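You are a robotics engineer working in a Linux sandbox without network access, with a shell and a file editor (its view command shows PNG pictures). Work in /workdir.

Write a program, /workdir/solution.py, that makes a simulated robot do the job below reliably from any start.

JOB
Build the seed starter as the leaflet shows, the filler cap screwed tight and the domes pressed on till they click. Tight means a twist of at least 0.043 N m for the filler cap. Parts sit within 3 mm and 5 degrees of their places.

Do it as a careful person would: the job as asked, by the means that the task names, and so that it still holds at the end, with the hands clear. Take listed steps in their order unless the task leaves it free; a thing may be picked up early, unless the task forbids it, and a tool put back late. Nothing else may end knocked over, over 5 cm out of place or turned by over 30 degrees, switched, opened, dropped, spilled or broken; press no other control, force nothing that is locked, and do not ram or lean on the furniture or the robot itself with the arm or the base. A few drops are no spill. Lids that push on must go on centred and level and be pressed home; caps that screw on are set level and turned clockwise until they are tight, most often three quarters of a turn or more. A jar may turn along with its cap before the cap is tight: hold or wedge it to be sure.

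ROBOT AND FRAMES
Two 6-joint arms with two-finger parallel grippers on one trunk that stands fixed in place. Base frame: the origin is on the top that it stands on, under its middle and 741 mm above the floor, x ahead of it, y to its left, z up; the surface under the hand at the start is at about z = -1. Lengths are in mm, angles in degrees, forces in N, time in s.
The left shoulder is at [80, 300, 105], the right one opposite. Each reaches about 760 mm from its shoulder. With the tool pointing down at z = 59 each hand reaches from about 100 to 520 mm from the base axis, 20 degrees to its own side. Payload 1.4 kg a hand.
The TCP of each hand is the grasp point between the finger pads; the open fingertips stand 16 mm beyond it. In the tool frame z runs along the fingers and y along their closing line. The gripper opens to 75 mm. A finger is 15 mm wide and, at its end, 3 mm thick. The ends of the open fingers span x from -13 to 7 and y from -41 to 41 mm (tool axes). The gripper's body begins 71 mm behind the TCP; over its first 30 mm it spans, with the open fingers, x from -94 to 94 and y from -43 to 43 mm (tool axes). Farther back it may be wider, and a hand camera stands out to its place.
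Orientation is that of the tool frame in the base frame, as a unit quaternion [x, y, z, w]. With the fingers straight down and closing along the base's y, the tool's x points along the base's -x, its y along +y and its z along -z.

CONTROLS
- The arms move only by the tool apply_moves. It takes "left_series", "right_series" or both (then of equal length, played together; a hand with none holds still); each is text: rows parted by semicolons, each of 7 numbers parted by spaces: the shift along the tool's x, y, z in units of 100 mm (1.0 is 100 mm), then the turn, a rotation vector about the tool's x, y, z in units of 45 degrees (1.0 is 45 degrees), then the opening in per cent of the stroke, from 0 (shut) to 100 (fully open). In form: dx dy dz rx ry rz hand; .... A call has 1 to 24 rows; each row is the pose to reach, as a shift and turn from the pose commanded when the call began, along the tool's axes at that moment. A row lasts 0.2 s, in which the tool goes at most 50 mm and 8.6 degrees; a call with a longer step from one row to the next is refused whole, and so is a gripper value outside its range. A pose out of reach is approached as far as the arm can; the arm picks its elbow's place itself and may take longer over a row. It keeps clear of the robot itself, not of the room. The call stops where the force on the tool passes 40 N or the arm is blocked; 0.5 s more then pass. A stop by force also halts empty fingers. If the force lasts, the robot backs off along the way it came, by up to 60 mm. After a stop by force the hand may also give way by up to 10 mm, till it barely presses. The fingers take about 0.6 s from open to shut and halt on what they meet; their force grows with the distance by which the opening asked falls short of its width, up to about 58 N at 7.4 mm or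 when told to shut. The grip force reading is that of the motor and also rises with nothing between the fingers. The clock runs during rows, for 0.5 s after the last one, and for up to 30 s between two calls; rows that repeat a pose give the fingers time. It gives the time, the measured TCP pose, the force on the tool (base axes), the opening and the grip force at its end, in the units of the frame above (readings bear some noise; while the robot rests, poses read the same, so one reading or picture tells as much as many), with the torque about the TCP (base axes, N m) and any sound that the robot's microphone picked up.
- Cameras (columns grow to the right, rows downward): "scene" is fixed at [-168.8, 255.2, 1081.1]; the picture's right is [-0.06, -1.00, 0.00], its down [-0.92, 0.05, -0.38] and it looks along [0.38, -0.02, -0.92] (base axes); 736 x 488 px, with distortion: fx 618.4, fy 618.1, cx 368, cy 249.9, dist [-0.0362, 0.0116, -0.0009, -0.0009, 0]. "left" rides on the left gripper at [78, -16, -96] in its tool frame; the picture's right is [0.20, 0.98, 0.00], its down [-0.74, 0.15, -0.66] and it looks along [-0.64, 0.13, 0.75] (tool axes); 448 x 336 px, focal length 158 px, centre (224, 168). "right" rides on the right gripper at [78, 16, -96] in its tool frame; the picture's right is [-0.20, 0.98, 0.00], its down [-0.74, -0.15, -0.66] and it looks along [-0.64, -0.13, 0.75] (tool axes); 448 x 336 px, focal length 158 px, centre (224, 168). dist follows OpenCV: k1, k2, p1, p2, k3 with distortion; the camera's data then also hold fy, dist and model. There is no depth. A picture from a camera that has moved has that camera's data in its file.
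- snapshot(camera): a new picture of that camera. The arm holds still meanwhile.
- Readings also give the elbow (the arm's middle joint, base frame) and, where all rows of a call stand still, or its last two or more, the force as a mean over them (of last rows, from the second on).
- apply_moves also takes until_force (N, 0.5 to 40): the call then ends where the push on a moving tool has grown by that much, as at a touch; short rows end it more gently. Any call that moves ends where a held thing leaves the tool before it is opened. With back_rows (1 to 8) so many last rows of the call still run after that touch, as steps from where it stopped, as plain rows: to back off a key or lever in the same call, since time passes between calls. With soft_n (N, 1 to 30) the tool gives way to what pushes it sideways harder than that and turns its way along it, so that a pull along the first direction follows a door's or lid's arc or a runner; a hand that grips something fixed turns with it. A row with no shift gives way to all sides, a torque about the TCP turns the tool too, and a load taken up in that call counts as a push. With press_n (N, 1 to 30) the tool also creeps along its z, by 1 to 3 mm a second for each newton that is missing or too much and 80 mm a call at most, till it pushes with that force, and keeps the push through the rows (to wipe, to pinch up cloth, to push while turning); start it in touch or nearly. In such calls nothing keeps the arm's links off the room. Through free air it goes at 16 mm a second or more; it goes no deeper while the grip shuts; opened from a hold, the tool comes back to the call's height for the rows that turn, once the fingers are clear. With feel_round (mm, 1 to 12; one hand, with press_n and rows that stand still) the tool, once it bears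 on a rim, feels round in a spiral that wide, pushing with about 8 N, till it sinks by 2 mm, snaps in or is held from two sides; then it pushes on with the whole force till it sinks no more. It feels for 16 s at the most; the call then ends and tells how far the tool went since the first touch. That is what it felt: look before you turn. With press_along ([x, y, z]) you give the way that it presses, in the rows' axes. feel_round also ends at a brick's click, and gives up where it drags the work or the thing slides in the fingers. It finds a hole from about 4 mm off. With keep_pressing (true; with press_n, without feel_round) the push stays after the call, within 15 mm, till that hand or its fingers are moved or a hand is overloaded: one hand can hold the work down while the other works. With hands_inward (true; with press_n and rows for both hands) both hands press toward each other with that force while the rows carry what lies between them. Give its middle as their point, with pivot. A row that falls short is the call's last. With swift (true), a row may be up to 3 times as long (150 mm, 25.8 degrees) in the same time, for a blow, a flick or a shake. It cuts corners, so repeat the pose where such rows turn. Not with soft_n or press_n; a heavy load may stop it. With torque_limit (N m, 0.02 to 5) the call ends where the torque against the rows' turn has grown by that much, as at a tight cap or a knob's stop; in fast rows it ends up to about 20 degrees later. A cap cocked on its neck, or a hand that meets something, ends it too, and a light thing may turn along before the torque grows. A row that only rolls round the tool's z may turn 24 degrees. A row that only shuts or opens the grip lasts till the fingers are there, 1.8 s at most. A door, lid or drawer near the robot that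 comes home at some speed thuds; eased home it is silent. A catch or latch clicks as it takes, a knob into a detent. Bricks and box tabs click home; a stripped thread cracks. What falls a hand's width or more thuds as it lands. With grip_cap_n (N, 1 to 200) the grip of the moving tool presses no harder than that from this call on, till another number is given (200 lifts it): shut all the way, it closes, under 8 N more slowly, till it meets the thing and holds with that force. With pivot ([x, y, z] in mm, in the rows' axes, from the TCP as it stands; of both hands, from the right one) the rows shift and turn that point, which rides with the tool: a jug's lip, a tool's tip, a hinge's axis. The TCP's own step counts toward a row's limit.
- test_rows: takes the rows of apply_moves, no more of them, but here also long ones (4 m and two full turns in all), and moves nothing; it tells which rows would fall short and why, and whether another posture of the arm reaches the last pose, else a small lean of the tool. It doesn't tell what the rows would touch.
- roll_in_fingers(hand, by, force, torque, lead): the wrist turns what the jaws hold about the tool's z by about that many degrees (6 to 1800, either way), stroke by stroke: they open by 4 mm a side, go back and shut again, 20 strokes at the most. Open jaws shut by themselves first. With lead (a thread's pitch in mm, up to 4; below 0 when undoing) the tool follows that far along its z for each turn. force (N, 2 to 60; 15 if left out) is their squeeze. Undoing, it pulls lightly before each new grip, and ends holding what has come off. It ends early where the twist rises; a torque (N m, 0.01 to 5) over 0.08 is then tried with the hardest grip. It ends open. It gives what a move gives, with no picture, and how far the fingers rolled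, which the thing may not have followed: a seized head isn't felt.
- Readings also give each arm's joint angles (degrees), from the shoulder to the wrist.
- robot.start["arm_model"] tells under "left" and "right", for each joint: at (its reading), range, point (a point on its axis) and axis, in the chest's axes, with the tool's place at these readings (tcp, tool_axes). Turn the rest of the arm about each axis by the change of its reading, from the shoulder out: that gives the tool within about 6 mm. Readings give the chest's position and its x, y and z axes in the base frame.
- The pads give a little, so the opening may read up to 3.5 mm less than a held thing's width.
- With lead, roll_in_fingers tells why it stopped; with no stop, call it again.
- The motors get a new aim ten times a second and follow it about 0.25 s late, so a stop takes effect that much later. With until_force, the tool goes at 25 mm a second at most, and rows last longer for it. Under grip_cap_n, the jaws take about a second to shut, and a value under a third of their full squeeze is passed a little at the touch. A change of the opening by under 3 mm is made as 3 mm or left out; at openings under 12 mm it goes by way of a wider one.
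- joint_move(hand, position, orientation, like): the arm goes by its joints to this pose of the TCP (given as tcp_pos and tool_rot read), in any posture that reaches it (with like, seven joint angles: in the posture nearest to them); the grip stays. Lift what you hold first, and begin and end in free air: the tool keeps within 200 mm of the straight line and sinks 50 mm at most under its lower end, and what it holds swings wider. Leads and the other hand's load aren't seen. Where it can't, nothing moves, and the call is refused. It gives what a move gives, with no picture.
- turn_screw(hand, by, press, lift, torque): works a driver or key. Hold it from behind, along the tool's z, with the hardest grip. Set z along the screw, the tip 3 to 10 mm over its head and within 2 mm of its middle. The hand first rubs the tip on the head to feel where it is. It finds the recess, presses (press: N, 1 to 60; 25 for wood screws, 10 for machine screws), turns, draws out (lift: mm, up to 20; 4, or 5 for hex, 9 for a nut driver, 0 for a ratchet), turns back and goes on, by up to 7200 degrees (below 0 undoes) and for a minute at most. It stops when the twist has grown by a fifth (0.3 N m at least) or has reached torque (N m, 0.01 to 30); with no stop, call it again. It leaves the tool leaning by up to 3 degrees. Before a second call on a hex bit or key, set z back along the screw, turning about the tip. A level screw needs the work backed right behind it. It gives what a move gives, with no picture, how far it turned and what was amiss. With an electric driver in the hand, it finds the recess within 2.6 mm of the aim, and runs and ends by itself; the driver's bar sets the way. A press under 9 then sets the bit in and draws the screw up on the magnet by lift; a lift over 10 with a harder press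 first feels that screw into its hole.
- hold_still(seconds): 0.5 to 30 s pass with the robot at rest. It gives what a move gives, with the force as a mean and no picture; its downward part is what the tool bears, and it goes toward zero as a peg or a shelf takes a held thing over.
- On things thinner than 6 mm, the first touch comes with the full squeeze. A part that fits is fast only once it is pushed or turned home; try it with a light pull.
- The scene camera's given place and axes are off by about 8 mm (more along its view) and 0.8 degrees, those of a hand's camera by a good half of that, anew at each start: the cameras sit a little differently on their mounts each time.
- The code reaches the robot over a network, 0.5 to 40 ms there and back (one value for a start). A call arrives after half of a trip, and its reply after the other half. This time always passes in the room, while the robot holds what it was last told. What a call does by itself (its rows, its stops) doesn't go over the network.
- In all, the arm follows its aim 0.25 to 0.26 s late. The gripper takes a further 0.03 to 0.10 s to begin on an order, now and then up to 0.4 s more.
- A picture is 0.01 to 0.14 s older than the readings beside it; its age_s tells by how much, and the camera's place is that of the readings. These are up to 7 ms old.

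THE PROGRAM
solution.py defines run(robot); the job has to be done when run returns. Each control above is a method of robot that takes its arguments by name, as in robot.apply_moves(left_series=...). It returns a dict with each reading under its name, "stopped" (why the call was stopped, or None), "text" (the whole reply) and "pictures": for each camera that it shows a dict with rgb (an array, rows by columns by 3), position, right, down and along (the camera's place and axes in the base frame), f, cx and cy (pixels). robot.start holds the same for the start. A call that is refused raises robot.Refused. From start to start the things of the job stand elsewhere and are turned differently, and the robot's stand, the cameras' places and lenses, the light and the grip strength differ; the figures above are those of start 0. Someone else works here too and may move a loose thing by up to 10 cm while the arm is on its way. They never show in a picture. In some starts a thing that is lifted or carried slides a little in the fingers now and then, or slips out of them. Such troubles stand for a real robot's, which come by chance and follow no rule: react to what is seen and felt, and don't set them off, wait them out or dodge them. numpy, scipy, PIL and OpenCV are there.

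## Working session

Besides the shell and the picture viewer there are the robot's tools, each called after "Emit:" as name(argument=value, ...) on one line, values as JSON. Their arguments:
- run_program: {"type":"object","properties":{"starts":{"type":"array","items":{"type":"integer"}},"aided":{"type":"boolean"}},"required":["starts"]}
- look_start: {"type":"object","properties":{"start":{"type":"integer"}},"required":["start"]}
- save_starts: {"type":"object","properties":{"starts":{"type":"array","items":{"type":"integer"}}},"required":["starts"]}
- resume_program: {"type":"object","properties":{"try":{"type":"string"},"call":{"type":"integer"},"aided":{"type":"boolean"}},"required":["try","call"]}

Start 0 reads:
clock: 0.0
left_tcp_pos: [399.3, 292.4, 115.8]
left_tool_rot: [-0.004, 1.0, -0.01, 0.001]
left_force: [0.3, -0.7, -0.7]
left_moment: [0.01, -0.02, 0.03]
left_finger_gap: 74.9
left_grasp_force: 0.1
left_joint angles: [0.6, 24.8, 0.0, 76.4, 78.7, 88.8, 1.1]
left_elbow: [191.0, 299.2, 345.0]
right_tcp_pos: [399.0, -292.1, 122.8]
right_tool_rot: [0.003, 1.0, 0.011, -0.005]
right_force: [-1.3, -0.4, 0.0]
right_moment: [0.03, 0.01, 0.03]
right_finger_gap: 74.9
right_grasp_force: 0.1
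right_joint angles: [0.6, 25.6, 0.0, 73.8, 81.1, 88.8, 1.0]
right_elbow: [194.1, -298.9, 342.9]
chest position: [-0.1, -0.1, 105.0]
chest axes: [[1.0, 0.0, 0.0], [0.0, 1.0, 0.0], [0.0, 0.0, 1.0]]
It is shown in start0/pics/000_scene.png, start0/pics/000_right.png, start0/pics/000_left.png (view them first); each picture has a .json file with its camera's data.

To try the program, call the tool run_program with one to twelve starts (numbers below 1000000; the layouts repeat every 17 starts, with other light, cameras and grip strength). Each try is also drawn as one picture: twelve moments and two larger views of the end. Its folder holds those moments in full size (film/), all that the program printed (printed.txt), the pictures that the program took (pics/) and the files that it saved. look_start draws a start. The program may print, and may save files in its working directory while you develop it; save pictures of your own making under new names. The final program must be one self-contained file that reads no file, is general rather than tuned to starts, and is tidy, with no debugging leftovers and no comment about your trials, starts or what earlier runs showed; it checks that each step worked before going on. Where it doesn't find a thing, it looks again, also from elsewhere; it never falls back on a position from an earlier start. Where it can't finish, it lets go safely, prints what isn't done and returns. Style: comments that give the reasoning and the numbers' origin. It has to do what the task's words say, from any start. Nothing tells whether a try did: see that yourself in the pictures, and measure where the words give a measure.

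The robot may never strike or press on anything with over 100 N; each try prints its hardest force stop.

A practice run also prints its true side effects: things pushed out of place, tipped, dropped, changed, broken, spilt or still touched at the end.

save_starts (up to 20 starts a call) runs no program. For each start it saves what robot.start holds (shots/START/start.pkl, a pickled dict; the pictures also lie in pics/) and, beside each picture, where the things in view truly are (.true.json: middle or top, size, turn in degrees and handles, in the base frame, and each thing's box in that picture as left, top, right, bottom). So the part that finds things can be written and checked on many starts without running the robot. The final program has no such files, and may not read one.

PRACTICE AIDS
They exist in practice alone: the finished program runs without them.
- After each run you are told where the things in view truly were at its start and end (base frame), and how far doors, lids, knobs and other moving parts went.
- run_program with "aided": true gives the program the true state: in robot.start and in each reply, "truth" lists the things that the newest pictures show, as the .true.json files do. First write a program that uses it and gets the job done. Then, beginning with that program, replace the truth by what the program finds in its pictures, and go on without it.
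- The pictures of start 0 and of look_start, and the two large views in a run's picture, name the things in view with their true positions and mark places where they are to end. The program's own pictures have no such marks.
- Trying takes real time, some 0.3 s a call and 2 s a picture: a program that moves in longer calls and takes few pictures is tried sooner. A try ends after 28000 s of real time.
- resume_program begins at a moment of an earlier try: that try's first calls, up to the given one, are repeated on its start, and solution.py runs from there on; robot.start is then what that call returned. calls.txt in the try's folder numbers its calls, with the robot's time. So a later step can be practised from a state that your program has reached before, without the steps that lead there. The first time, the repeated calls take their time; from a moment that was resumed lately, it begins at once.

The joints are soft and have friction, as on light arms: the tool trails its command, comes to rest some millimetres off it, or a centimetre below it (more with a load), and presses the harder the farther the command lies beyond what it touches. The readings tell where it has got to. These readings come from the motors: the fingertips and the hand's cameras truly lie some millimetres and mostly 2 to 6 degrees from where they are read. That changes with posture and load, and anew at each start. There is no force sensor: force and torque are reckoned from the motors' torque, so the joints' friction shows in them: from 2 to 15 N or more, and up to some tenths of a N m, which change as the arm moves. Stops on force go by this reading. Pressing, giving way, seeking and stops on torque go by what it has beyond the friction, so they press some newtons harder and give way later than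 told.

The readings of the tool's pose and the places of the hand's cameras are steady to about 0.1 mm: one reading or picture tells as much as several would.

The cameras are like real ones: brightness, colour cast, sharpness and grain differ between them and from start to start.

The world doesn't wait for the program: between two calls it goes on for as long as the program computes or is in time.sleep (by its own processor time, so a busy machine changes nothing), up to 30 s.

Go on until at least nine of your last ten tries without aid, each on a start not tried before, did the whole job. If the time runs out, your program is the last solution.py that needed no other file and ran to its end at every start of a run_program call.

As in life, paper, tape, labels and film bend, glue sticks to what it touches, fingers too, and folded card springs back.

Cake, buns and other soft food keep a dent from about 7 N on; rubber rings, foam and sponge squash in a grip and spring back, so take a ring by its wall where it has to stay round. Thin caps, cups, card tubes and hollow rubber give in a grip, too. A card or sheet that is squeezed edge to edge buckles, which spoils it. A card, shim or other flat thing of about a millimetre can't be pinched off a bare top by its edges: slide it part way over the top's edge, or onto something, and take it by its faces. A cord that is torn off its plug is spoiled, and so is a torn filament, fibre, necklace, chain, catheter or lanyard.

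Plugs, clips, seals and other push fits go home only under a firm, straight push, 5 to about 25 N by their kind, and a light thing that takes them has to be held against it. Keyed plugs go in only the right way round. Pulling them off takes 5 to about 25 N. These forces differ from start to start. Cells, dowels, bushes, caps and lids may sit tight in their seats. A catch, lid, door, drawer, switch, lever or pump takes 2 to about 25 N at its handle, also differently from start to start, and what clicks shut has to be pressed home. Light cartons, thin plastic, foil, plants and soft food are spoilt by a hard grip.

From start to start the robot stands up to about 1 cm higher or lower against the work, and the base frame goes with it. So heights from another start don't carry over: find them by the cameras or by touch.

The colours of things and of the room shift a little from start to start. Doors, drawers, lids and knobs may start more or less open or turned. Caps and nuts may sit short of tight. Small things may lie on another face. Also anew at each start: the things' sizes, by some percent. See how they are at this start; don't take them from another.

```bash
cd /workdir; ls -laR . | head -50; cat start0/pics/*.json; nproc; free -g
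```

```text
.:
total 16
drwxr-xr-x  4 agent agent 4096 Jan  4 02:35 .
drwxr-xr-x 22 root  root  4096 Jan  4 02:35 ..
drwxr-xr-x  2 agent agent 4096 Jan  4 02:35 pics
drwxr-xr-x  3 agent agent 4096 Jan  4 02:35 start0

./pics:
total 8
drwxr-xr-x 2 agent agent 4096 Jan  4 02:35 .
drwxr-xr-x 4 agent agent 4096 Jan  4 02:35 ..

./start0:
total 12
drwxr-xr-x 3 agent agent 4096 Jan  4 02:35 .
drwxr-xr-x 4 agent agent 4096 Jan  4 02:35 ..
drwxr-xr-x 2 agent agent 4096 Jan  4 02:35 pics

./start0/pics:
total 976
drwxr-xr-x 2 agent agent   4096 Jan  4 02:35 .
drwxr-xr-x 3 agent agent   4096 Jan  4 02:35 ..
-rw-r--r-- 1 agent agent    196 Jan  1  1970 000_left.json
-rw-r--r-- 1 agent agent 262514 Jan  1  1970 000_left.png
-rw-r--r-- 1 agent agent    197 Jan  1  1970 000_right.json
-rw-r--r-- 1 agent agent 220921 Jan  1  1970 000_right.png
-rw-r--r-- 1 agent agent    278 Jan  1  1970 000_scene.json
-rw-r--r-- 1 agent agent 490990 Jan  1  1970 000_scene.png
{"position": [320.5, 277.5, 213.3], "right": [-0.2107, 0.9773, -0.0219], "down": [0.7368, 0.1735, 0.6536], "along": [0.6425, 0.1216, -0.7566], "f": 158.5, "cx": 224.0, "cy": 168.0, "age_s": 0.047}{"position": [322.1, -277.5, 220.0], "right": [0.2098, 0.9776, 0.0176], "down": [0.7445, -0.1715, 0.6453], "along": [0.6339, -0.1222, -0.7637], "f": 158.5, "cx": 224.0, "cy": 168.0, "age_s": 0.041}{"position": [-168.8, 255.2, 1081.1], "right": [-0.0587, -0.9983, 0.0], "down": [-0.9229, 0.0543, -0.3812], "along": [0.3805, -0.0224, -0.9245], "f": 618.4, "cx": 368.0, "cy": 249.9, "fy": 618.1, "dist": [-0.0362, 0.0116, -0.0009, -0.0009, 0], "model": "radial", "age_s": 0.097}2
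               total        used        free      shared  buff/cache   available
Mem:               3           0           3           0           0           3
Swap:              0           0           0
```

View /workdir/start0/pics/000_scene.png

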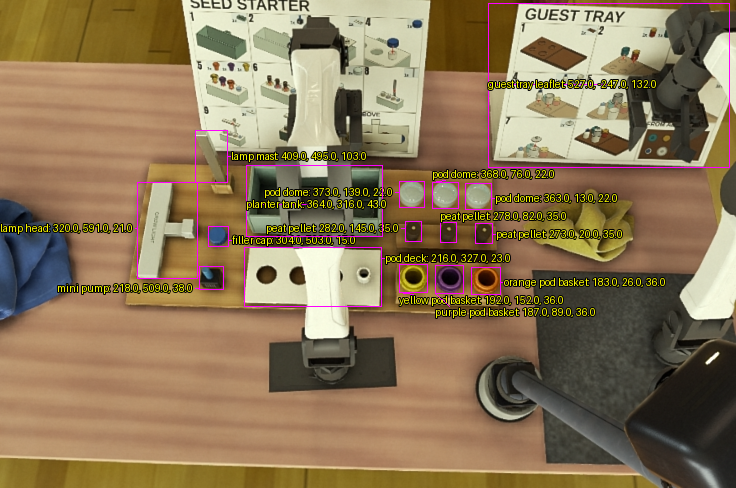

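View /workdir/start0/pics/000_right.png

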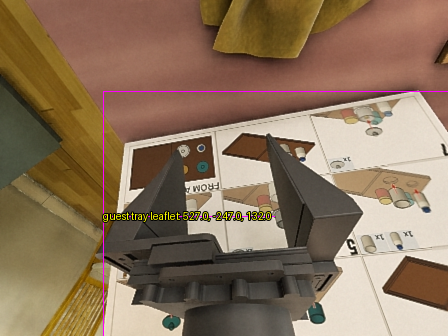

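View /workdir/start0/pics/000_left.png

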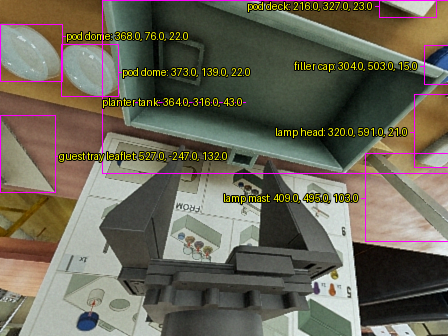

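Emit:
save_starts(starts=[0,1,2,3,4,5,6,7,8,9,10,11,12,13,14,15,16,17,18,19])

```text
shots/0: start.pkl, pics/000_scene.true.json, pics/000_right.true.json, pics/000_left.true.json
shots/1: start.pkl, pics/000_scene.true.json, pics/000_right.true.json, pics/000_left.true.json
shots/2: start.pkl, pics/000_scene.true.json, pics/000_right.true.json, pics/000_left.true.json
shots/3: start.pkl, pics/000_scene.true.json, pics/000_right.true.json, pics/000_left.true.json
shots/4: start.pkl, pics/000_scene.true.json, pics/000_right.true.json, pics/000_left.true.json
shots/5: start.pkl, pics/000_scene.true.json, pics/000_right.true.json, pics/000_left.true.json
shots/6: start.pkl, pics/000_scene.true.json, pics/000_right.true.json, pics/000_left.true.json
shots/7: start.pkl, pics/000_scene.true.json, pics/000_right.true.json, pics/000_left.true.json
shots/8: start.pkl, pics/000_scene.true.json, pics/000_right.true.json, pics/000_left.true.json
shots/9: start.pkl, pics/000_scene.true.json, pics/000_right.true.json, pics/000_left.true.json
shots/10: start.pkl, pics/000_scene.true.json, pics/000_right.true.json, pics/000_left.true.json
shots/11: start.pkl, pics/000_scene.true.json, pics/000_right.true.json, pics/000_left.true.json
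shots/12: start.pkl, pics/000_scene.true.json, pics/000_right.true.json, pics/000_left.true.json
shots/13: start.pkl, pics/000_scene.true.json, pics/000_right.true.json, pics/000_left.true.json
shots/14: start.pkl, pics/000_scene.true.json, pics/000_right.true.json, pics/000_left.true.json
shots/15: start.pkl, pics/000_scene.true.json, pics/000_right.true.json, pics/000_left.true.json
shots/16: start.pkl, pics/000_scene.true.json, pics/000_right.true.json, pics/000_left.true.json
shots/17: start.pkl, pics/000_scene.true.json, pics/000_right.true.json, pics/000_left.true.json
shots/18: start.pkl, pics/000_scene.true.json, pics/000_right.true.json, pics/000_left.true.json
shots/19: start.pkl, pics/000_scene.true.json, pics/000_right.true.json, pics/000_left.true.json
```

Emit:
look_start(start=1)

```text
clock: 0.0
left_tcp_pos: [399.9, 292.3, 114.0]
left_tool_rot: [-0.003, 1.0, -0.01, 0.002]
left_force: [1.1, 0.0, 1.1]
left_moment: [0.01, 0.04, 0.01]
left_finger_gap: 75.0
left_grasp_force: 0.0
left_joint angles: [0.6, 24.9, 0.0, 76.6, 78.3, 88.9, 1.0]
left_elbow: [190.9, 298.9, 344.0]
right_tcp_pos: [400.2, -292.3, 121.5]
right_tool_rot: [0.003, 1.0, 0.01, -0.003]
right_force: [0.8, -0.1, -0.6]
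right_moment: [0.01, -0.02, -0.02]
right_finger_gap: 75.0
right_grasp_force: 0.1
right_joint angles: [0.6, 25.7, 0.0, 73.9, 80.8, 88.9, 1.0]
right_elbow: [194.2, -299.0, 343.1]
chest position: [0.1, 0.0, 105.0]
chest axes: [[1.0, 0.0, 0.0], [0.0, 1.0, 0.0], [0.0, 0.0, 1.0]]
pictures: runs/002_start1/pics/000_scene.png, runs/002_start1/pics/000_right.png, runs/002_start1/pics/000_left.png
```

```bash
cd /workdir; cat shots/0/pics/000_scene.true.json; echo; python3 -c "
import pickle
d=pickle.load(open('shots/0/start.pkl','rb'))
for k,v in d.items():
    if k!='pictures': print(k, v)
print(d['pictures'].keys(), {k:v for k,v in d['pictures']['scene'].items() if k!='rgb'})
"; python3 -c "import cv2, scipy, numpy; print(cv2.__version__, scipy.__version__, numpy.__version__)"; pip list 2>/dev/null; which gcc g++
```

```text
{"time_s": 0.0, "things": [{"name": "mini pump", "centre": [218.0, 509.0, 38.0], "size": [34.0, 29.0, 61.0], "yaw": -94.0, "tilt": 0, "foot_top_z": [8.0, 69.0], "box": [199, 266, 223, 289]}, {"name": "pod deck", "centre": [216.0, 327.0, 23.0], "size": [239.0, 105.0, 31.0], "yaw": -94.0, "tilt": 0, "foot_top_z": [8.0, 38.0], "box": [244, 247, 381, 306]}, {"name": "yellow pod basket", "centre": [192.0, 152.0, 36.0], "size": [48.0, 48.0, 52.0], "yaw": -94.0, "tilt": 0, "foot_top_z": [10.0, 62.0], "box": [399, 264, 427, 292]}, {"name": "peat pellet", "centre": [282.0, 145.0, 35.0], "size": [27.0, 27.0, 55.0], "yaw": -94.0, "tilt": 0, "foot_top_z": [8.0, 63.0], "box": [405, 221, 421, 241]}, {"name": "purple pod basket", "centre": [187.0, 89.0, 36.0], "size": [48.0, 48.0, 52.0], "yaw": -94.0, "tilt": 0, "foot_top_z": [10.0, 62.0], "box": [435, 265, 463, 293]}, {"name": "peat pellet", "centre": [278.0, 82.0, 35.0], "size": [27.0, 27.0, 55.0], "yaw": -94.0, "tilt":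 0, "foot_top_z": [8.0, 63.0], "box": [440, 222, 456, 242]}, {"name": "orange pod basket", "centre": [183.0, 26.0, 36.0], "size": [48.0, 48.0, 52.0], "yaw": -94.0, "tilt": 0, "foot_top_z": [10.0, 62.0], "box": [471, 267, 500, 294]}, {"name": "peat pellet", "centre": [273.0, 20.0, 35.0], "size": [27.0, 27.0, 55.0], "yaw": -94.0, "tilt": 0, "foot_top_z": [8.0, 63.0], "box": [475, 223, 492, 243]}, {"name": "lamp mast", "centre": [409.0, 495.0, 103.0], "size": [19.0, 11.0, 191.0], "yaw": -94.0, "tilt": 0, "foot_top_z": [8.0, 199.0], "box": [195, 130, 227, 182]}, {"name": "lamp head", "centre": [320.0, 591.0, 21.0], "size": [191.0, 93.0, 27.0], "yaw": 176.0, "tilt": 0, "foot_top_z": [8.0, 34.0], "box": [137, 182, 197, 278]}, {"name": "filler cap", "centre": [304.0, 503.0, 15.0], "size": [33.0, 33.0, 14.0], "yaw": -94.0, "tilt": 0, "foot_top_z": [8.0, 22.0], "box": [208, 226, 228, 246]}, {"name": "pod dome", "centre": [373.0, 139.0, 22.0], "size": [47.0, 47.0, 30.0], "yaw": -94.0, "tilt": 0, "foot_top_z": [8.0, 37.0], "box": [399, 181, 424, 207]}, {"name": "pod dome", "centre": [368.0, 76.0, 22.0], "size": [47.0, 47.0, 30.0], "yaw": -94.0, "tilt": 0, "foot_top_z": [8.0, 37.0], "box": [432, 182, 458, 208]}, {"name": "pod dome", "centre": [363.0, 13.0, 22.0], "size": [47.0, 47.0, 30.0], "yaw": -94.0, "tilt": 0, "foot_top_z": [8.0, 37.0], "box": [465, 183, 491, 209]}, {"name": "planter tank", "centre": [364.0, 316.0, 43.0], "size": [239.0, 127.0, 72.0], "yaw": -94.0, "tilt": 0, "foot_top_z": [8.0, 79.0], "box": [246, 165, 382, 236]}, {"name": "guest tray leaflet", "centre": [527.0, -247.0, 132.0], "size": [420.0, 193.0, 265.0], "yaw": -94.0, "tilt": 0, "foot_top_z": [-1.0, 264.0], "box": [488, 3, 729, 167]}]}
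stopped None
text clock: 0.0
left_tcp_pos: [399.3, 292.4, 115.8]
left_tool_rot: [-0.004, 1.0, -0.01, 0.001]
left_force: [0.3, -0.7, -0.7]
left_moment: [0.01, -0.02, 0.03]
left_finger_gap: 74.9
left_grasp_force: 0.1
left_joint angles: [0.6, 24.8, 0.0, 76.4, 78.7, 88.8, 1.1]
left_elbow: [191.0, 299.2, 345.0]
right_tcp_pos: [399.0, -292.1, 122.8]
right_tool_rot: [0.003, 1.0, 0.011, -0.005]
right_force: [-1.3, -0.4, 0.0]
right_moment: [0.03, 0.01, 0.03]
right_finger_gap: 74.9
right_grasp_force: 0.1
right_joint angles: [0.6, 25.6, 0.0, 73.8, 81.1, 88.8, 1.0]
right_elbow: [194.1, -298.9, 342.9]
chest position: [-0.1, -0.1, 105.0]
chest axes: [[1.0, 0.0, 0.0], [0.0, 1.0, 0.0], [0.0, 0.0, 1.0]]
clock 0.0
left_tcp_pos [399.3, 292.4, 115.8]
left_tool_rot [-0.004, 1.0, -0.01, 0.001]
left_force [0.3, -0.7, -0.7]
left_moment [0.01, -0.02, 0.03]
left_finger_gap 74.9
left_grasp_force 0.1
left_joint angles [0.6, 24.8, 0.0, 76.4, 78.7, 88.8, 1.1]
left_elbow [191.0, 299.2, 345.0]
right_tcp_pos [399.0, -292.1, 122.8]
right_tool_rot [0.003, 1.0, 0.011, -0.005]
right_force [-1.3, -0.4, 0.0]
right_moment [0.03, 0.01, 0.03]
right_finger_gap 74.9
right_grasp_force 0.1
right_joint angles [0.6, 25.6, 0.0, 73.8, 81.1, 88.8, 1.0]
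right_elbow [194.1, -298.9, 342.9]
chest position [-0.1, -0.1, 105.0]
chest axes [[1.0, 0.0, 0.0], [0.0, 1.0, 0.0], [0.0, 0.0, 1.0]]
arm_model {'left': {'at': [0.59, 24.79, 0.01, 76.39, 78.69, 88.82, 1.08], 'range': [[-148.0, 173.0], [-88.0, 118.0], [0.0, 0.0], [2.0, 175.0], [-88.0, 88.0], [2.0, 178.0], [-118.0, 118.0]], 'point': [[60.0, 300.0, -40.9], [80.0, 299.8, 0.0], [80.0, 299.8, 0.0], [190.7, 298.6, 239.7], [442.7, 296.1, 251.1], [482.3, 295.7, 177.2], [442.9, 295.4, 141.8]], 'axis': [[0.0, 0.0, -1.0], [0.0102, 0.9999, 0.0], [0.0, 0.0, 0.0], [0.0102, 0.9999, 0.0], [0.0102, 0.9999, 0.0], [0.9999, -0.0102, 0.0023], [-0.0021, 0.0207, 0.9998]], 'slides': [False, False, False, False, False, False, False], 'tcp': [399.2, 292.3, 10.7], 'tool_axes': [[-1.0, -0.0085, -0.0019], [-0.0085, 0.9998, -0.0207], [0.0021, -0.0207, -0.9998]]}, 'right': {'at': [0.62, 25.55, 0.0, 73.84, 81.14, 88.76, 0.99], 'range': [[-148.0, 173.0], [-88.0, 118.0], [0.0, 0.0], [2.0, 175.0], [-88.0, 88.0], [2.0, 178.0], [-118.0, 118.0]], 'point': [[60.0, -300.0, -40.9], [80.0, -299.8, 0.0], [80.0, -299.8, 0.0], [193.9, -298.5, 238.2], [445.4, -295.8, 257.4], [484.2, -295.4, 183.1], [444.3, -295.1, 148.1]], 'axis': [[0.0, 0.0, 1.0], [-0.0108, 0.9999, 0.0], [0.0, 0.0, 0.0], [-0.0108, 0.9999, 0.0], [-0.0108, 0.9999, 0.0], [-0.9999, -0.0108, 0.0093], [-0.0095, 0.0215, -0.9997]], 'slides': [False, False, False, False, False, False, False], 'tcp': [399.1, -292.0, 17.6], 'tool_axes': [[-0.9999, 0.0066, 0.0097], [0.0068, 0.9997, 0.0214], [-0.0095, 0.0215, -0.9997]]}}
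dict_keys(['scene', 'right', 'left']) {'position': array([-168.8,  255.2, 1081.1]), 'right': array([-0.0587, -0.9983,  0.    ]), 'down': array([-0.9229,  0.0543, -0.3812]), 'along': array([ 0.3805, -0.0224, -0.9245]), 'f': 618.4, 'cx': 368.0, 'cy': 249.9, 'fy': 618.1, 'dist': array([-0.0362,  0.0116, -0.0009, -0.0009,  0.    ]), 'model': 'radial', 'age_s': 0.097}
4.12.0 1.16.1 2.3.5which: no gcc in (/usr/local/sbin:/usr/local/bin:/usr/sbin:/usr/bin:/sbin:/bin)
which: no g++ in (/usr/local/sbin:/usr/local/bin:/usr/sbin:/usr/bin:/sbin:/bin)
```

```bash
cd /workdir; mkdir -p v; python3 -c "
import cv2, numpy as np
for j in range(3):
    ims=[cv2.imread(f'shots/{i}/pics/000_scene.png') for i in range(6*j,6*j+6)]
    cv2.imwrite(f'v/m{j}.png', np.vstack([np.hstack(ims[i:i+2]) for i in (0,2,4)]))
"
```

```text
(no output)
```

View /workdir/v/m0.png

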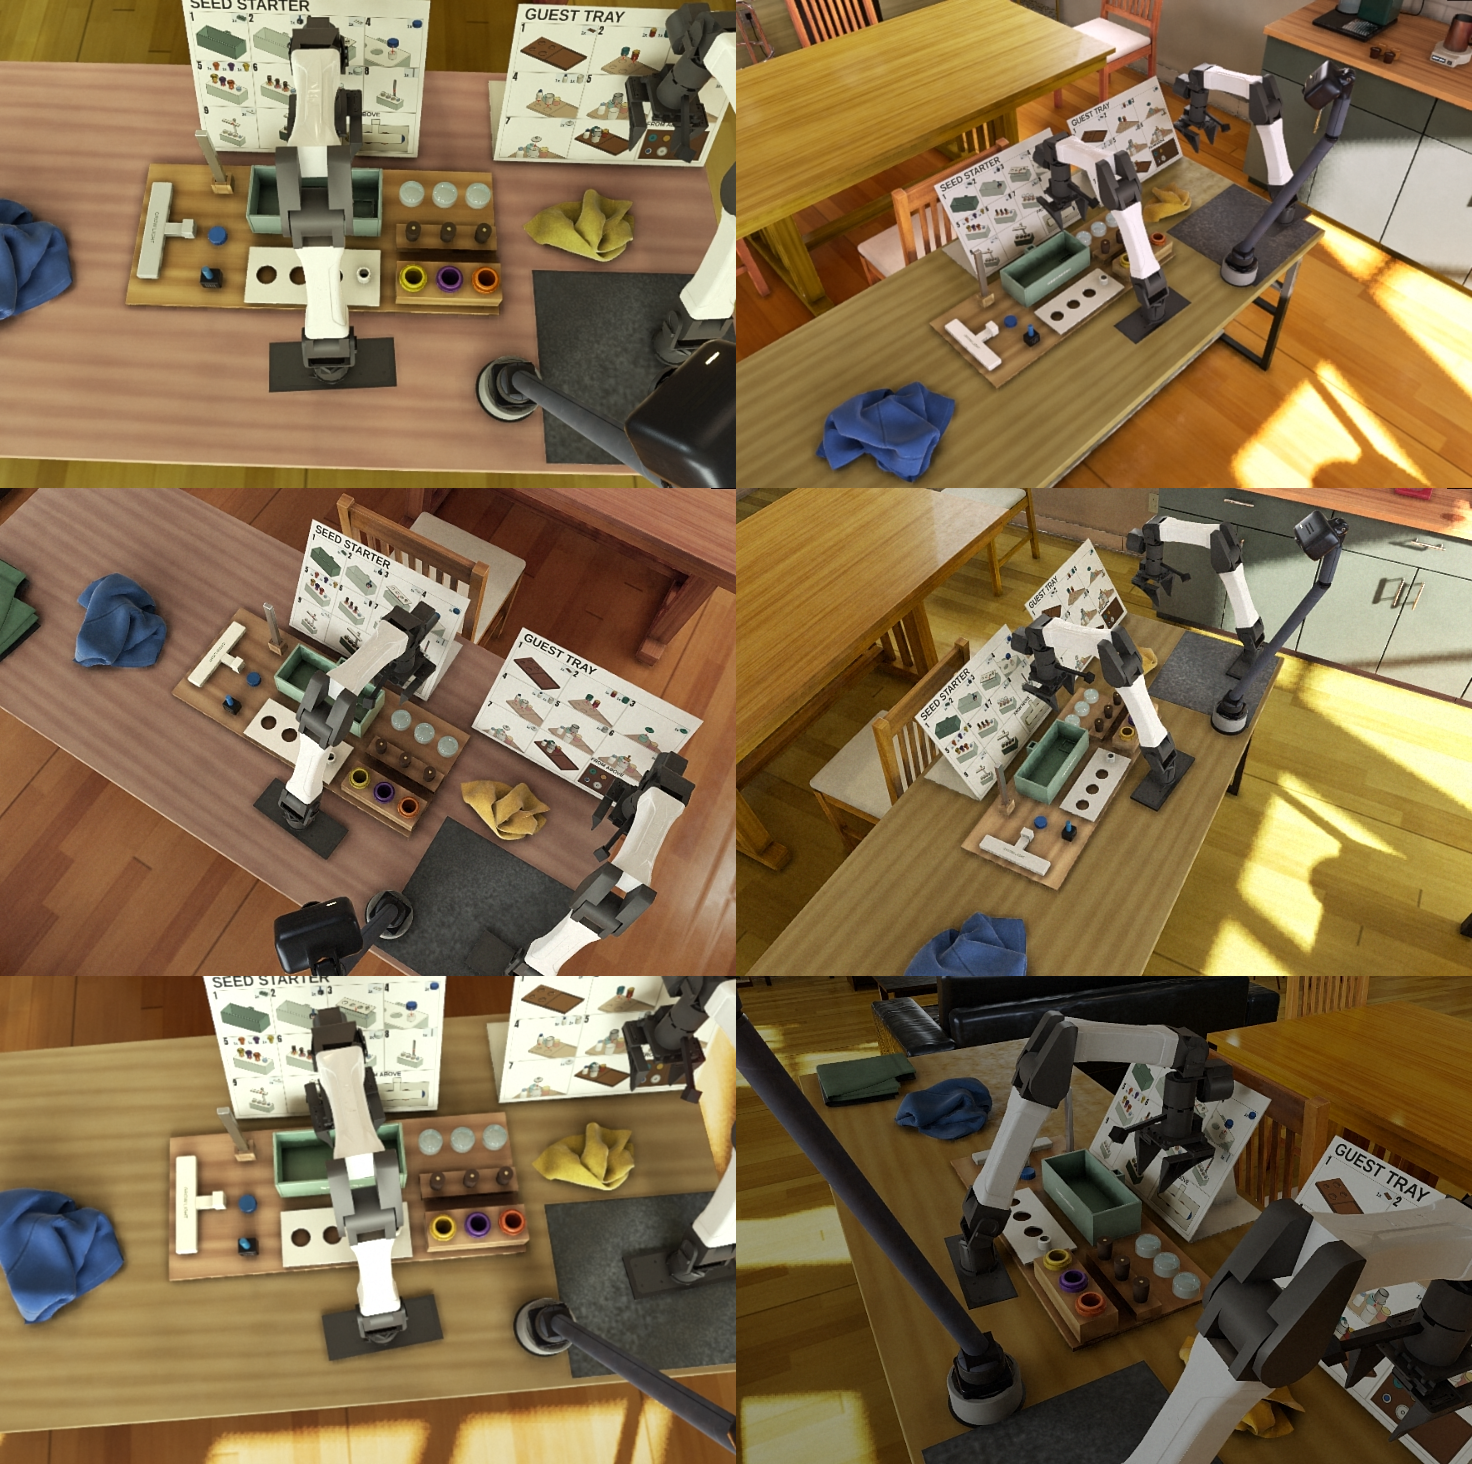

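View /workdir/v/m1.png

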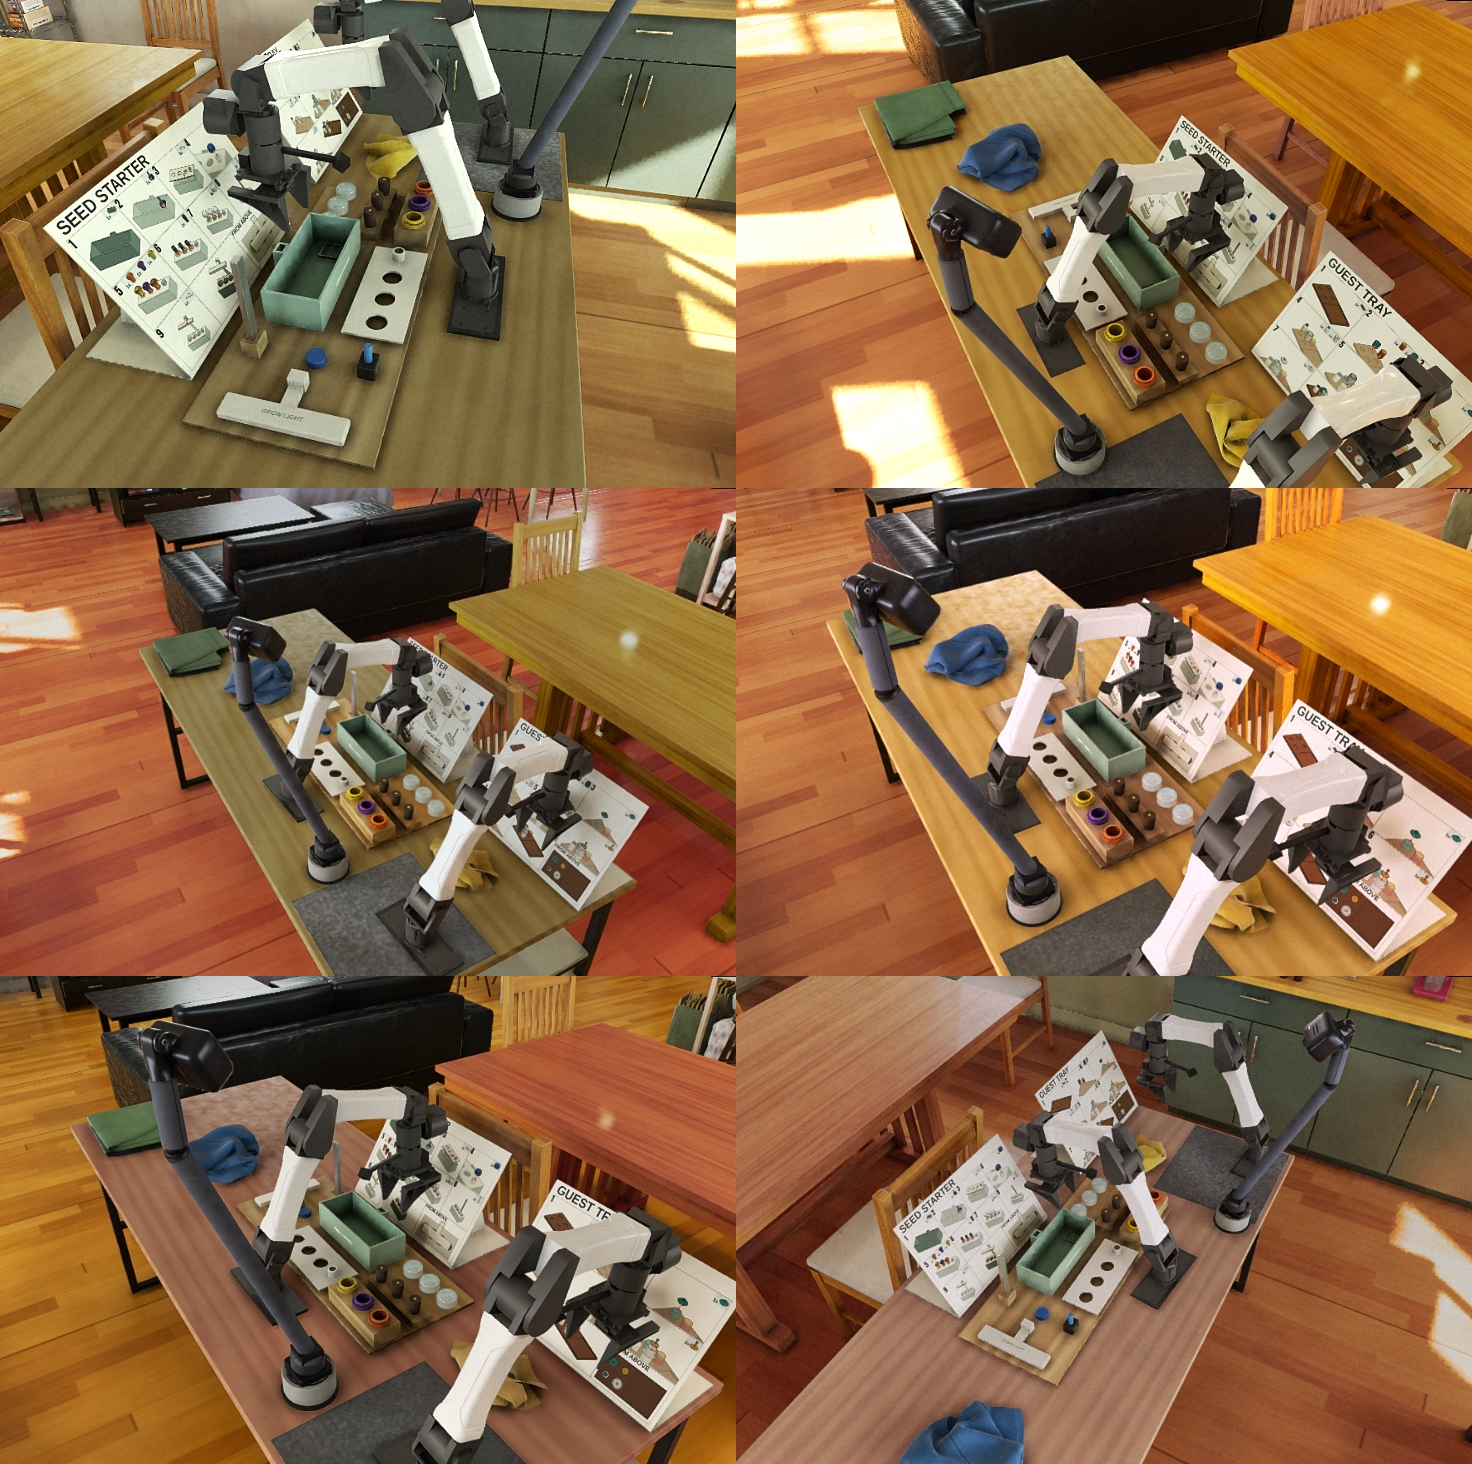

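View /workdir/v/m2.png

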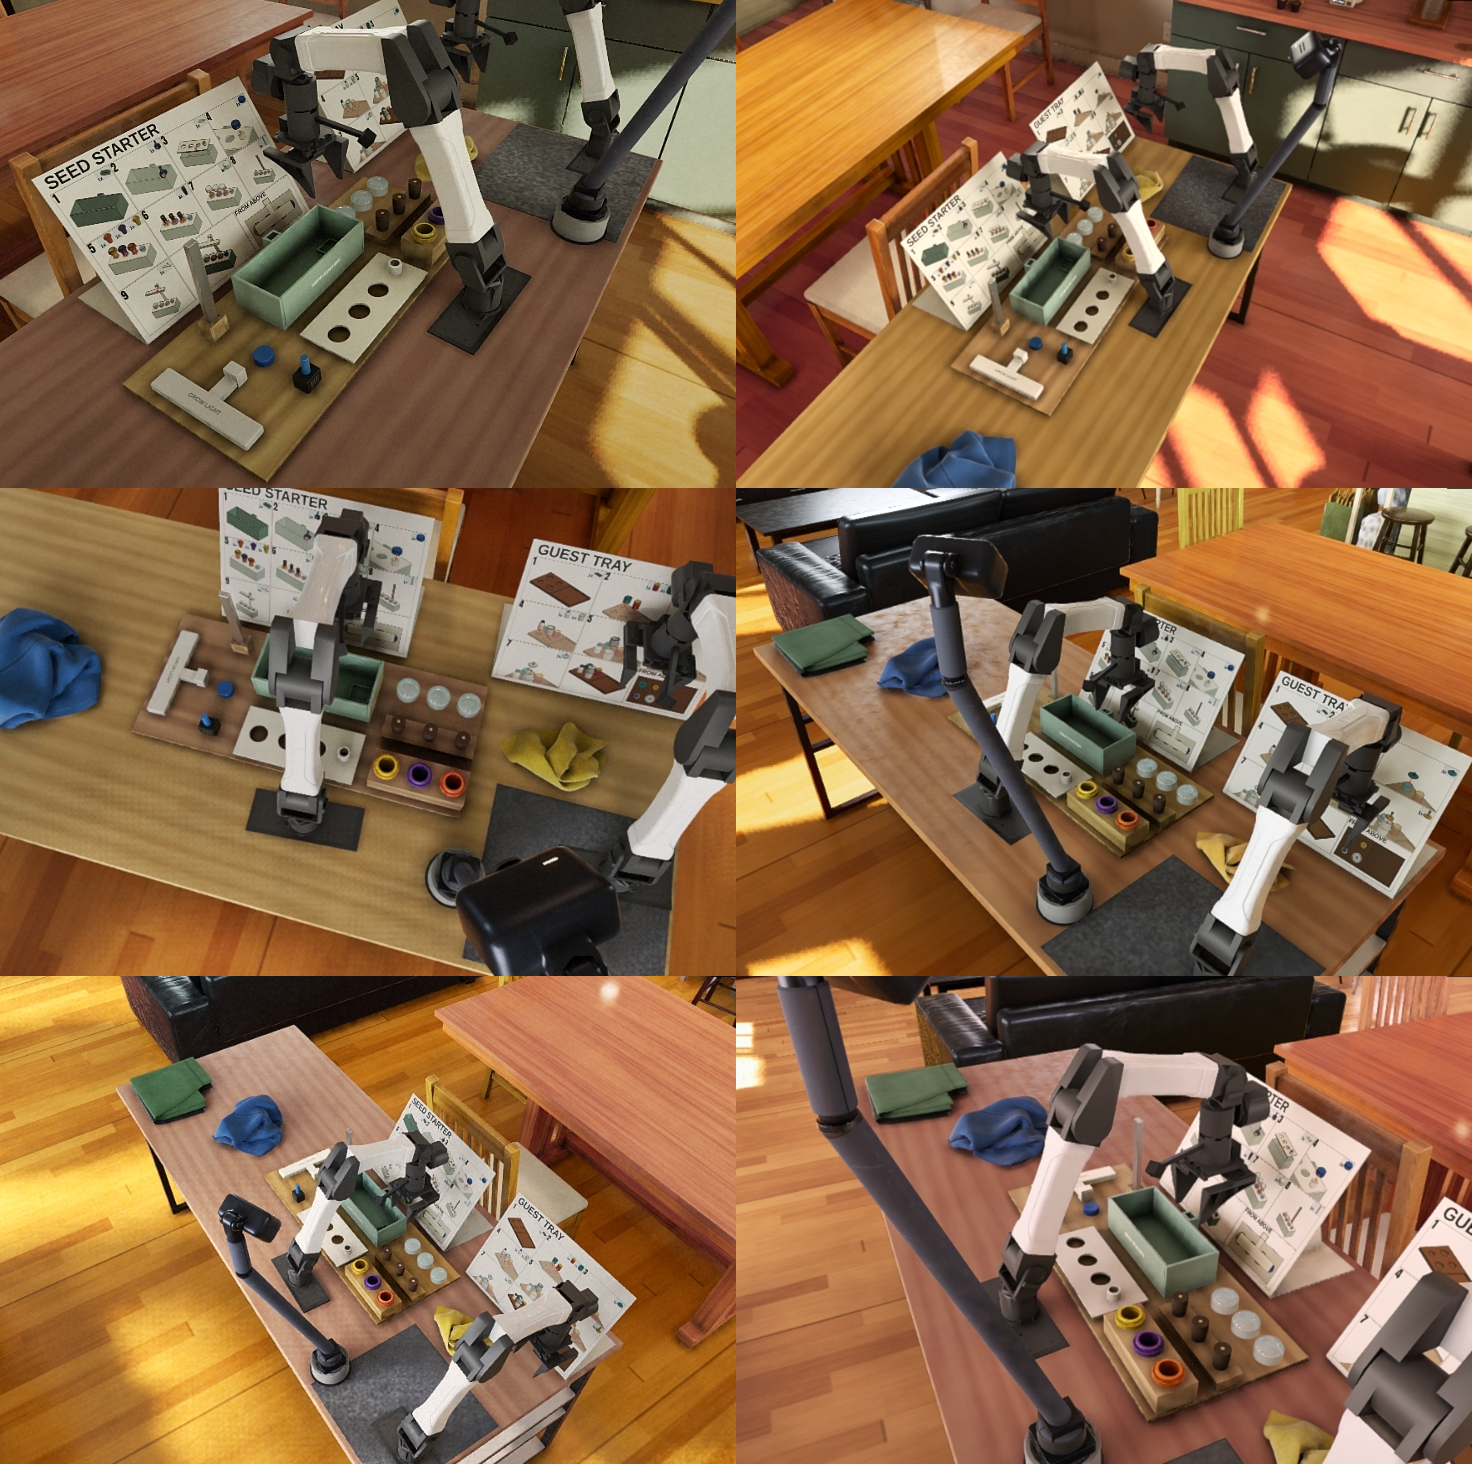

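```bash
cd /workdir; cat > tr.py <<'E'
import json, numpy as np, pickle
def truth(i):
    out={}
    for c in ('scene','left','right'):
        for t in json.load(open(f'shots/{i}/pics/000_{c}.true.json'))['things']:
            out[(t['name'],tuple(t['centre']))]=t
    return list(out.values())
if __name__=='__main__':
  for i in range(20):
    T=truth(i)
    tank=[t for t in T if t['name']=='planter tank'][0]
    d=pickle.load(open(f'shots/{i}/start.pkl','rb'))
    print(i,'tank',tank['centre'],tank['size'],tank['yaw'],tank['foot_top_z'],'cam',d['pictures']['scene']['position'],d['pictures']['scene']['f'],d['pictures']['left']['f'])
  for n in ['mini pump','pod deck','yellow pod basket','lamp mast','lamp head','filler cap']:
    print(n)
    for i in range(0,20):
      T=truth(i)
      tank=[t for t in T if t['name']=='planter tank'][0]
      a=np.radians(tank['yaw']);R=np.array([[np.cos(a),np.sin(a)],[-np.sin(a),np.cos(a)]])
      for t in T:
        if t['name']==n: print('  ',i,np.round(R@(np.array(t['centre'])-tank['centre'])[:2]).astype(int),[int(x) for x in t['size']],int(t['yaw']-tank['yaw']),end=';')
    print()
E
python3 tr.py
```

```text
0 tank [364.0, 316.0, 43.0] [239.0, 127.0, 72.0] -94.0 [8.0, 79.0] cam [-168.8  255.2 1081.1] 618.4 158.5
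1 tank [373.0, 429.0, 44.0] [244.0, 130.0, 73.0] -87.0 [8.0, 81.0] cam [-697.2 1187.  1307.8] 633.1 158.5
2 tank [360.0, 431.0, 40.0] [250.0, 133.0, 75.0] -86.0 [3.0, 78.0] cam [-146.8  -49.5 1458.6] 633.1 158.5
3 tank [346.0, 443.0, 35.0] [237.0, 127.0, 71.0] -83.0 [0.0, 71.0] cam [-410.3 1307.9 1388.8] 633.1 158.5
4 tank [400.0, 317.0, 41.0] [249.0, 133.0, 75.0] -96.0 [3.0, 78.0] cam [ -30.9  333.5 1110.1] 576.5 158.5
5 tank [321.0, 384.0, 43.0] [239.0, 127.0, 72.0] -85.0 [8.0, 79.0] cam [ -60.7 -595.4  718.9] 607.2 158.5
6 tank [360.0, 344.0, 37.0] [234.0, 125.0, 70.0] -91.0 [2.0, 72.0] cam [  66.6 1019.5  642.8] 527.7 158.5
7 tank [343.0, 389.0, 46.0] [249.0, 133.0, 75.0] -89.0 [8.0, 83.0] cam [-234.3 -568.  1202.8] 633.1 158.5
8 tank [358.0, 320.0, 40.0] [245.0, 131.0, 74.0] -94.0 [3.0, 77.0] cam [-543.  -986.3 1207.4] 633.1 158.5
9 tank [349.0, 336.0, 40.0] [233.0, 124.0, 70.0] -89.0 [5.0, 75.0] cam [-239.1 -744.7 1006.9] 633.1 158.5
10 tank [343.0, 333.0, 36.0] [233.0, 124.0, 70.0] -90.0 [1.0, 71.0] cam [-352.6 -742.4  945. ] 633.1 158.5
11 tank [348.0, 422.0, 40.0] [245.0, 130.0, 73.0] -84.0 [4.0, 77.0] cam [-417.1 1298.6 1390.4] 633.1 158.5
12 tank [356.0, 432.0, 42.0] [236.0, 126.0, 71.0] -87.0 [6.0, 77.0] cam [-196.7  961.4  697.8] 568.8 158.5
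13 tank [357.0, 411.0, 44.0] [247.0, 132.0, 74.0] -87.0 [7.0, 81.0] cam [-405.1 1331.6 1370.6] 633.1 158.5
14 tank [353.0, 330.0, 43.0] [245.0, 131.0, 73.0] -94.0 [6.0, 80.0] cam [-172.5  141.4 1107.8] 577.8 158.5
15 tank [377.0, 336.0, 45.0] [242.0, 129.0, 73.0] -92.0 [9.0, 81.0] cam [-495.8 -619.1  948.7] 633.1 158.5
16 tank [374.0, 406.0, 40.0] [248.0, 132.0, 74.0] -87.0 [3.0, 78.0] cam [-318.5 -739.3 1530. ] 633.1 158.5
17 tank [364.0, 316.0, 43.0] [239.0, 127.0, 72.0] -94.0 [8.0, 79.0] cam [-196.6 -475.   770. ] 633.1 158.5
18 tank [373.0, 429.0, 44.0] [244.0, 130.0, 73.0] -87.0 [8.0, 81.0] cam [ -55.5 -583.6  691.9] 580.1 158.5
19 tank [360.0, 431.0, 40.0] [250.0, 133.0, 75.0] -86.0 [3.0, 78.0] cam [-137.  1019.6  671.3] 527.3 158.5
mini pump
   0 [-182 -159] [34, 29, 61] 0;   1 [-186 -162] [35, 29, 62] 0;   2 [-189 -168] [36, 30, 64] 0;   3 [-180 -158] [34, 28, 61] 0;   4 [-190 -165] [36, 30, 64] 0;   6 [-177 -156] [34, 28, 60] 0;   7 [-188 -167] [36, 30, 64] 0;   11 [-186 -163] [35, 29, 63] 0;   12 [-179 -159] [34, 28, 60] 0;   13 [-187 -165] [36, 30, 63] 0;   14 [-187 -162] [35, 29, 63] 0;   15 [-185 -161] [35, 29, 62] 0;   16 [-190 -164] [36, 30, 64] 0;   19 [-189 -168] [36, 30, 64] 0;
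pod deck
   0 [  -1 -148] [239, 105, 31] 0;   1 [  -1 -151] [244, 107, 31] 0;   2 [   1 -155] [250, 110, 32] 0;   3 [   0 -147] [237, 104, 30] 0;   4 [   0 -154] [249, 109, 32] 0;   5 [   0 -149] [239, 105, 31] 0;   6 [   1 -145] [234, 103, 30] 0;   7 [   1 -154] [249, 109, 32] 0;   8 [  -1 -151] [245, 108, 31] 0;   9 [  -1 -144] [233, 102, 30] 0;   10 [   0 -145] [233, 103, 30] 0;   11 [   0 -151] [245, 108, 31] 0;   12 [   0 -146] [236, 104, 30] 0;   13 [   1 -153] [247, 109, 32] 0;   14 [  -1 -151] [245, 108, 31] 0;   15 [  -1 -150] [242, 106, 31] 0;   16 [  -1 -154] [248, 109, 32] 0;   17 [  -1 -148] [239, 105, 31] 0;   18 [  -1 -151] [244, 107, 31] 0;   19 [   1 -155] [250, 110, 32] 0;
yellow pod basket
   0 [ 176 -160] [48, 48, 52] 0;   1 [ 180 -164] [49, 49, 54] 0;   2 [ 186 -166] [50, 50, 55] 0;   3 [ 176 -159] [47, 47, 52] 0;   4 [ 183 -167] [50, 50, 55] 0;   5 [ 177 -160] [48, 48, 53] 0;   6 [ 174 -156] [47, 47, 51] 0;   7 [ 185 -165] [50, 50, 55] 0;   8 [ 180 -165] [49, 49, 54] 0;   9 [ 171 -156] [47, 47, 51] 0;   10 [ 172 -157] [47, 47, 51] 0;   11 [ 181 -162] [49, 49, 54] 0;   12 [ 175 -156] [47, 47, 52] 0;   13 [ 184 -164] [49, 49, 54] 0;   14 [ 179 -165] [49, 49, 54] 0;   15 [ 178 -163] [48, 48, 53] 0;   16 [ 183 -167] [50, 50, 55] 0;   17 [ 176 -160] [48, 48, 52] 0;   18 [ 180 -164] [49, 49, 54] 0;   19 [ 186 -166] [50, 50, 55] 0;
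lamp mast
   0 [-182   32] [19, 11, 191] 0;   1 [-184   34] [20, 12, 195] 0;   2 [-190   32] [20, 12, 200] 0;   3 [-179   32] [19, 11, 190] 0;   4 [-189   33] [20, 12, 199] 0;   5 [-181   32] [19, 11, 191] 0;   6 [-178   31] [19, 11, 187] 0;   8 [-186   34] [20, 12, 196] 0;   9 [-176   32] [19, 11, 186] 0;   10 [-177   32] [19, 11, 186] 0;   11 [-187   33] [20, 12, 196] 0;   12 [-180   30] [19, 11, 189] 0;   13 [-188   32] [20, 12, 197] 0;   14 [-186   33] [20, 12, 196] 0;   15 [-183   33] [19, 12, 193] 0;   16 [-188   34] [20, 12, 198] 0;   17 [-182   32] [19, 11, 191] 0;   18 [-184   34] [20, 12, 195] 0;   19 [-190   32] [20, 12, 200] 0;
lamp head
   0 [-271  -63] [191, 93, 27] 270;   1 [-277  -64] [195, 95, 27] -90;   2 [-282  -68] [200, 97, 28] -90;   3 [-269  -63] [190, 92, 27] -90;   4 [-282  -65] [199, 97, 28] 270;   5 [-271  -64] [191, 93, 27] -90;   6 [-265  -63] [187, 91, 26] 270;   7 [-281  -67] [199, 97, 28] -90;   8 [-278  -63] [196, 95, 27] 270;   9 [-264  -60] [186, 91, 26] -90;   10 [-264  -61] [186, 91, 26] 270;   11 [-277  -65] [196, 95, 27] -90;   12 [-268  -65] [189, 92, 26] -90;   13 [-279  -67] [197, 96, 28] -90;   14 [-278  -64] [196, 95, 27] 270;   15 [-274  -64] [193, 94, 27] 270;   16 [-282  -64] [198, 97, 28] -90;   17 [-271  -63] [191, 93, 27] 270;   18 [-277  -64] [195, 95, 27] -90;   19 [-282  -68] [200, 97, 28] -90;
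filler cap
   0 [-182  -73] [33, 33, 14] 0;   1 [-185  -74] [34, 34, 15] 0;   2 [-190  -78] [35, 35, 15] 0;   3 [-180  -73] [33, 33, 14] 0;   4 [-189  -75] [35, 35, 15] 0;   5 [-181  -73] [33, 33, 14] 0;   6 [-178  -72] [33, 33, 14] 0;   8 [-187  -73] [34, 34, 15] 0;   9 [-177  -71] [33, 33, 14] 0;   10 [-177  -71] [33, 33, 14] 0;   11 [-186  -75] [34, 34, 15] 0;   12 [-179  -74] [33, 33, 14] 0;   13 [-187  -77] [35, 35, 15] 0;   14 [-187  -74] [34, 34, 15] 0;   15 [-185  -73] [34, 34, 15] 0;   17 [-182  -73] [33, 33, 14] 0;   18 [-185  -74] [34, 34, 15] 0;   19 [-190  -78] [35, 35, 15] 0;
```

```bash
cd /workdir; mkdir -p ex; cat > ex/base.py <<'E'
import numpy as np, cv2, pickle, os, time
from scipy.spatial.transform import Rotation as Rot
DOWN=np.diag([-1.,1,-1])
def rz(a): return Rot.from_euler('z',a,degrees=True).as_matrix()
def ry(a): return Rot.from_euler('y',a,degrees=True).as_matrix()
def rx(a): return Rot.from_euler('x',a,degrees=True).as_matrix()
LOG=[]
class Arm:
    def __init__(s,robot,side='left'):
        s.r=robot; s.side=side; s.take(robot.start); s.pc=s.p.copy(); s.Rc=s.R.copy(); s.g=100
    def take(s,o):
        s.o=o; s.p=np.array(o[s.side+'_tcp_pos']); s.R=Rot.from_quat(o[s.side+'_tool_rot']).as_matrix()
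    def go(s,p=None,R=None,g=None,step=40,hold=0,**kw):
        p=s.pc if p is None else np.array(p,float); R=s.Rc if R is None else R
        if g is not None: s.g=g
        d=s.Rc.T@(p-s.pc); w=Rot.from_matrix(s.Rc.T@R).as_rotvec(degrees=True)
        n=int(max(1,np.ceil(np.linalg.norm(d)/step),np.ceil(np.linalg.norm(w)/8)))
        rows=[np.r_[d*min(i,n)/n/100,w*min(i,n)/n/45,s.g] for i in range(1,n+1+hold)]
        o=s.r.apply_moves(**{s.side+'_series':'; '.join(' '.join('%.5f'%x for x in r) for r in rows)},**kw)
        s.pc=p; s.Rc=R; s.take(o)
        LOG.append(dict(kind='go',pc=p,Rc=R,o=o))
        print('go',np.round(p,1),'err',np.round(s.p-p,1),np.round(Rot.from_matrix(s.R@R.T).as_rotvec(degrees=True),1),'F',o[s.side+'_force'],o[s.side+'_moment'],'gap',o[s.side+'_finger_gap'],'q',o[s.side+'_joint angles'],o['stopped'],o['clock'],list(o.get('pictures',{})))
        return o
    def snap(s,cam=None):
        o=s.r.snapshot(camera=cam or s.side); LOG.append(dict(kind='snap',pc=s.pc,Rc=s.Rc,o=o)); return o
def save(): pickle.dump(LOG,open('log.pkl','wb'))
E
cat > ex/e1.py <<'E'
def run(robot):
    a=Arm(robot)
    o=a.go([330,400,260],DOWN); print(o['text']); print(o.keys())
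    o=a.snap(); print(o['text']); print(o.keys())
    for y,z,x in [(560,250,450),(440,250,450),(330,250,460),(330,170,430),(440,170,420)]:
        a.go([x,y,z],ry(-55)@DOWN); a.snap()
    a.go([400,440,260])
    a.go([300,100,260],rz(-40)@DOWN); a.snap('scene')
    save()
E
cat ex/base.py ex/e1.py > solution.py
```

```text
(no output)
```

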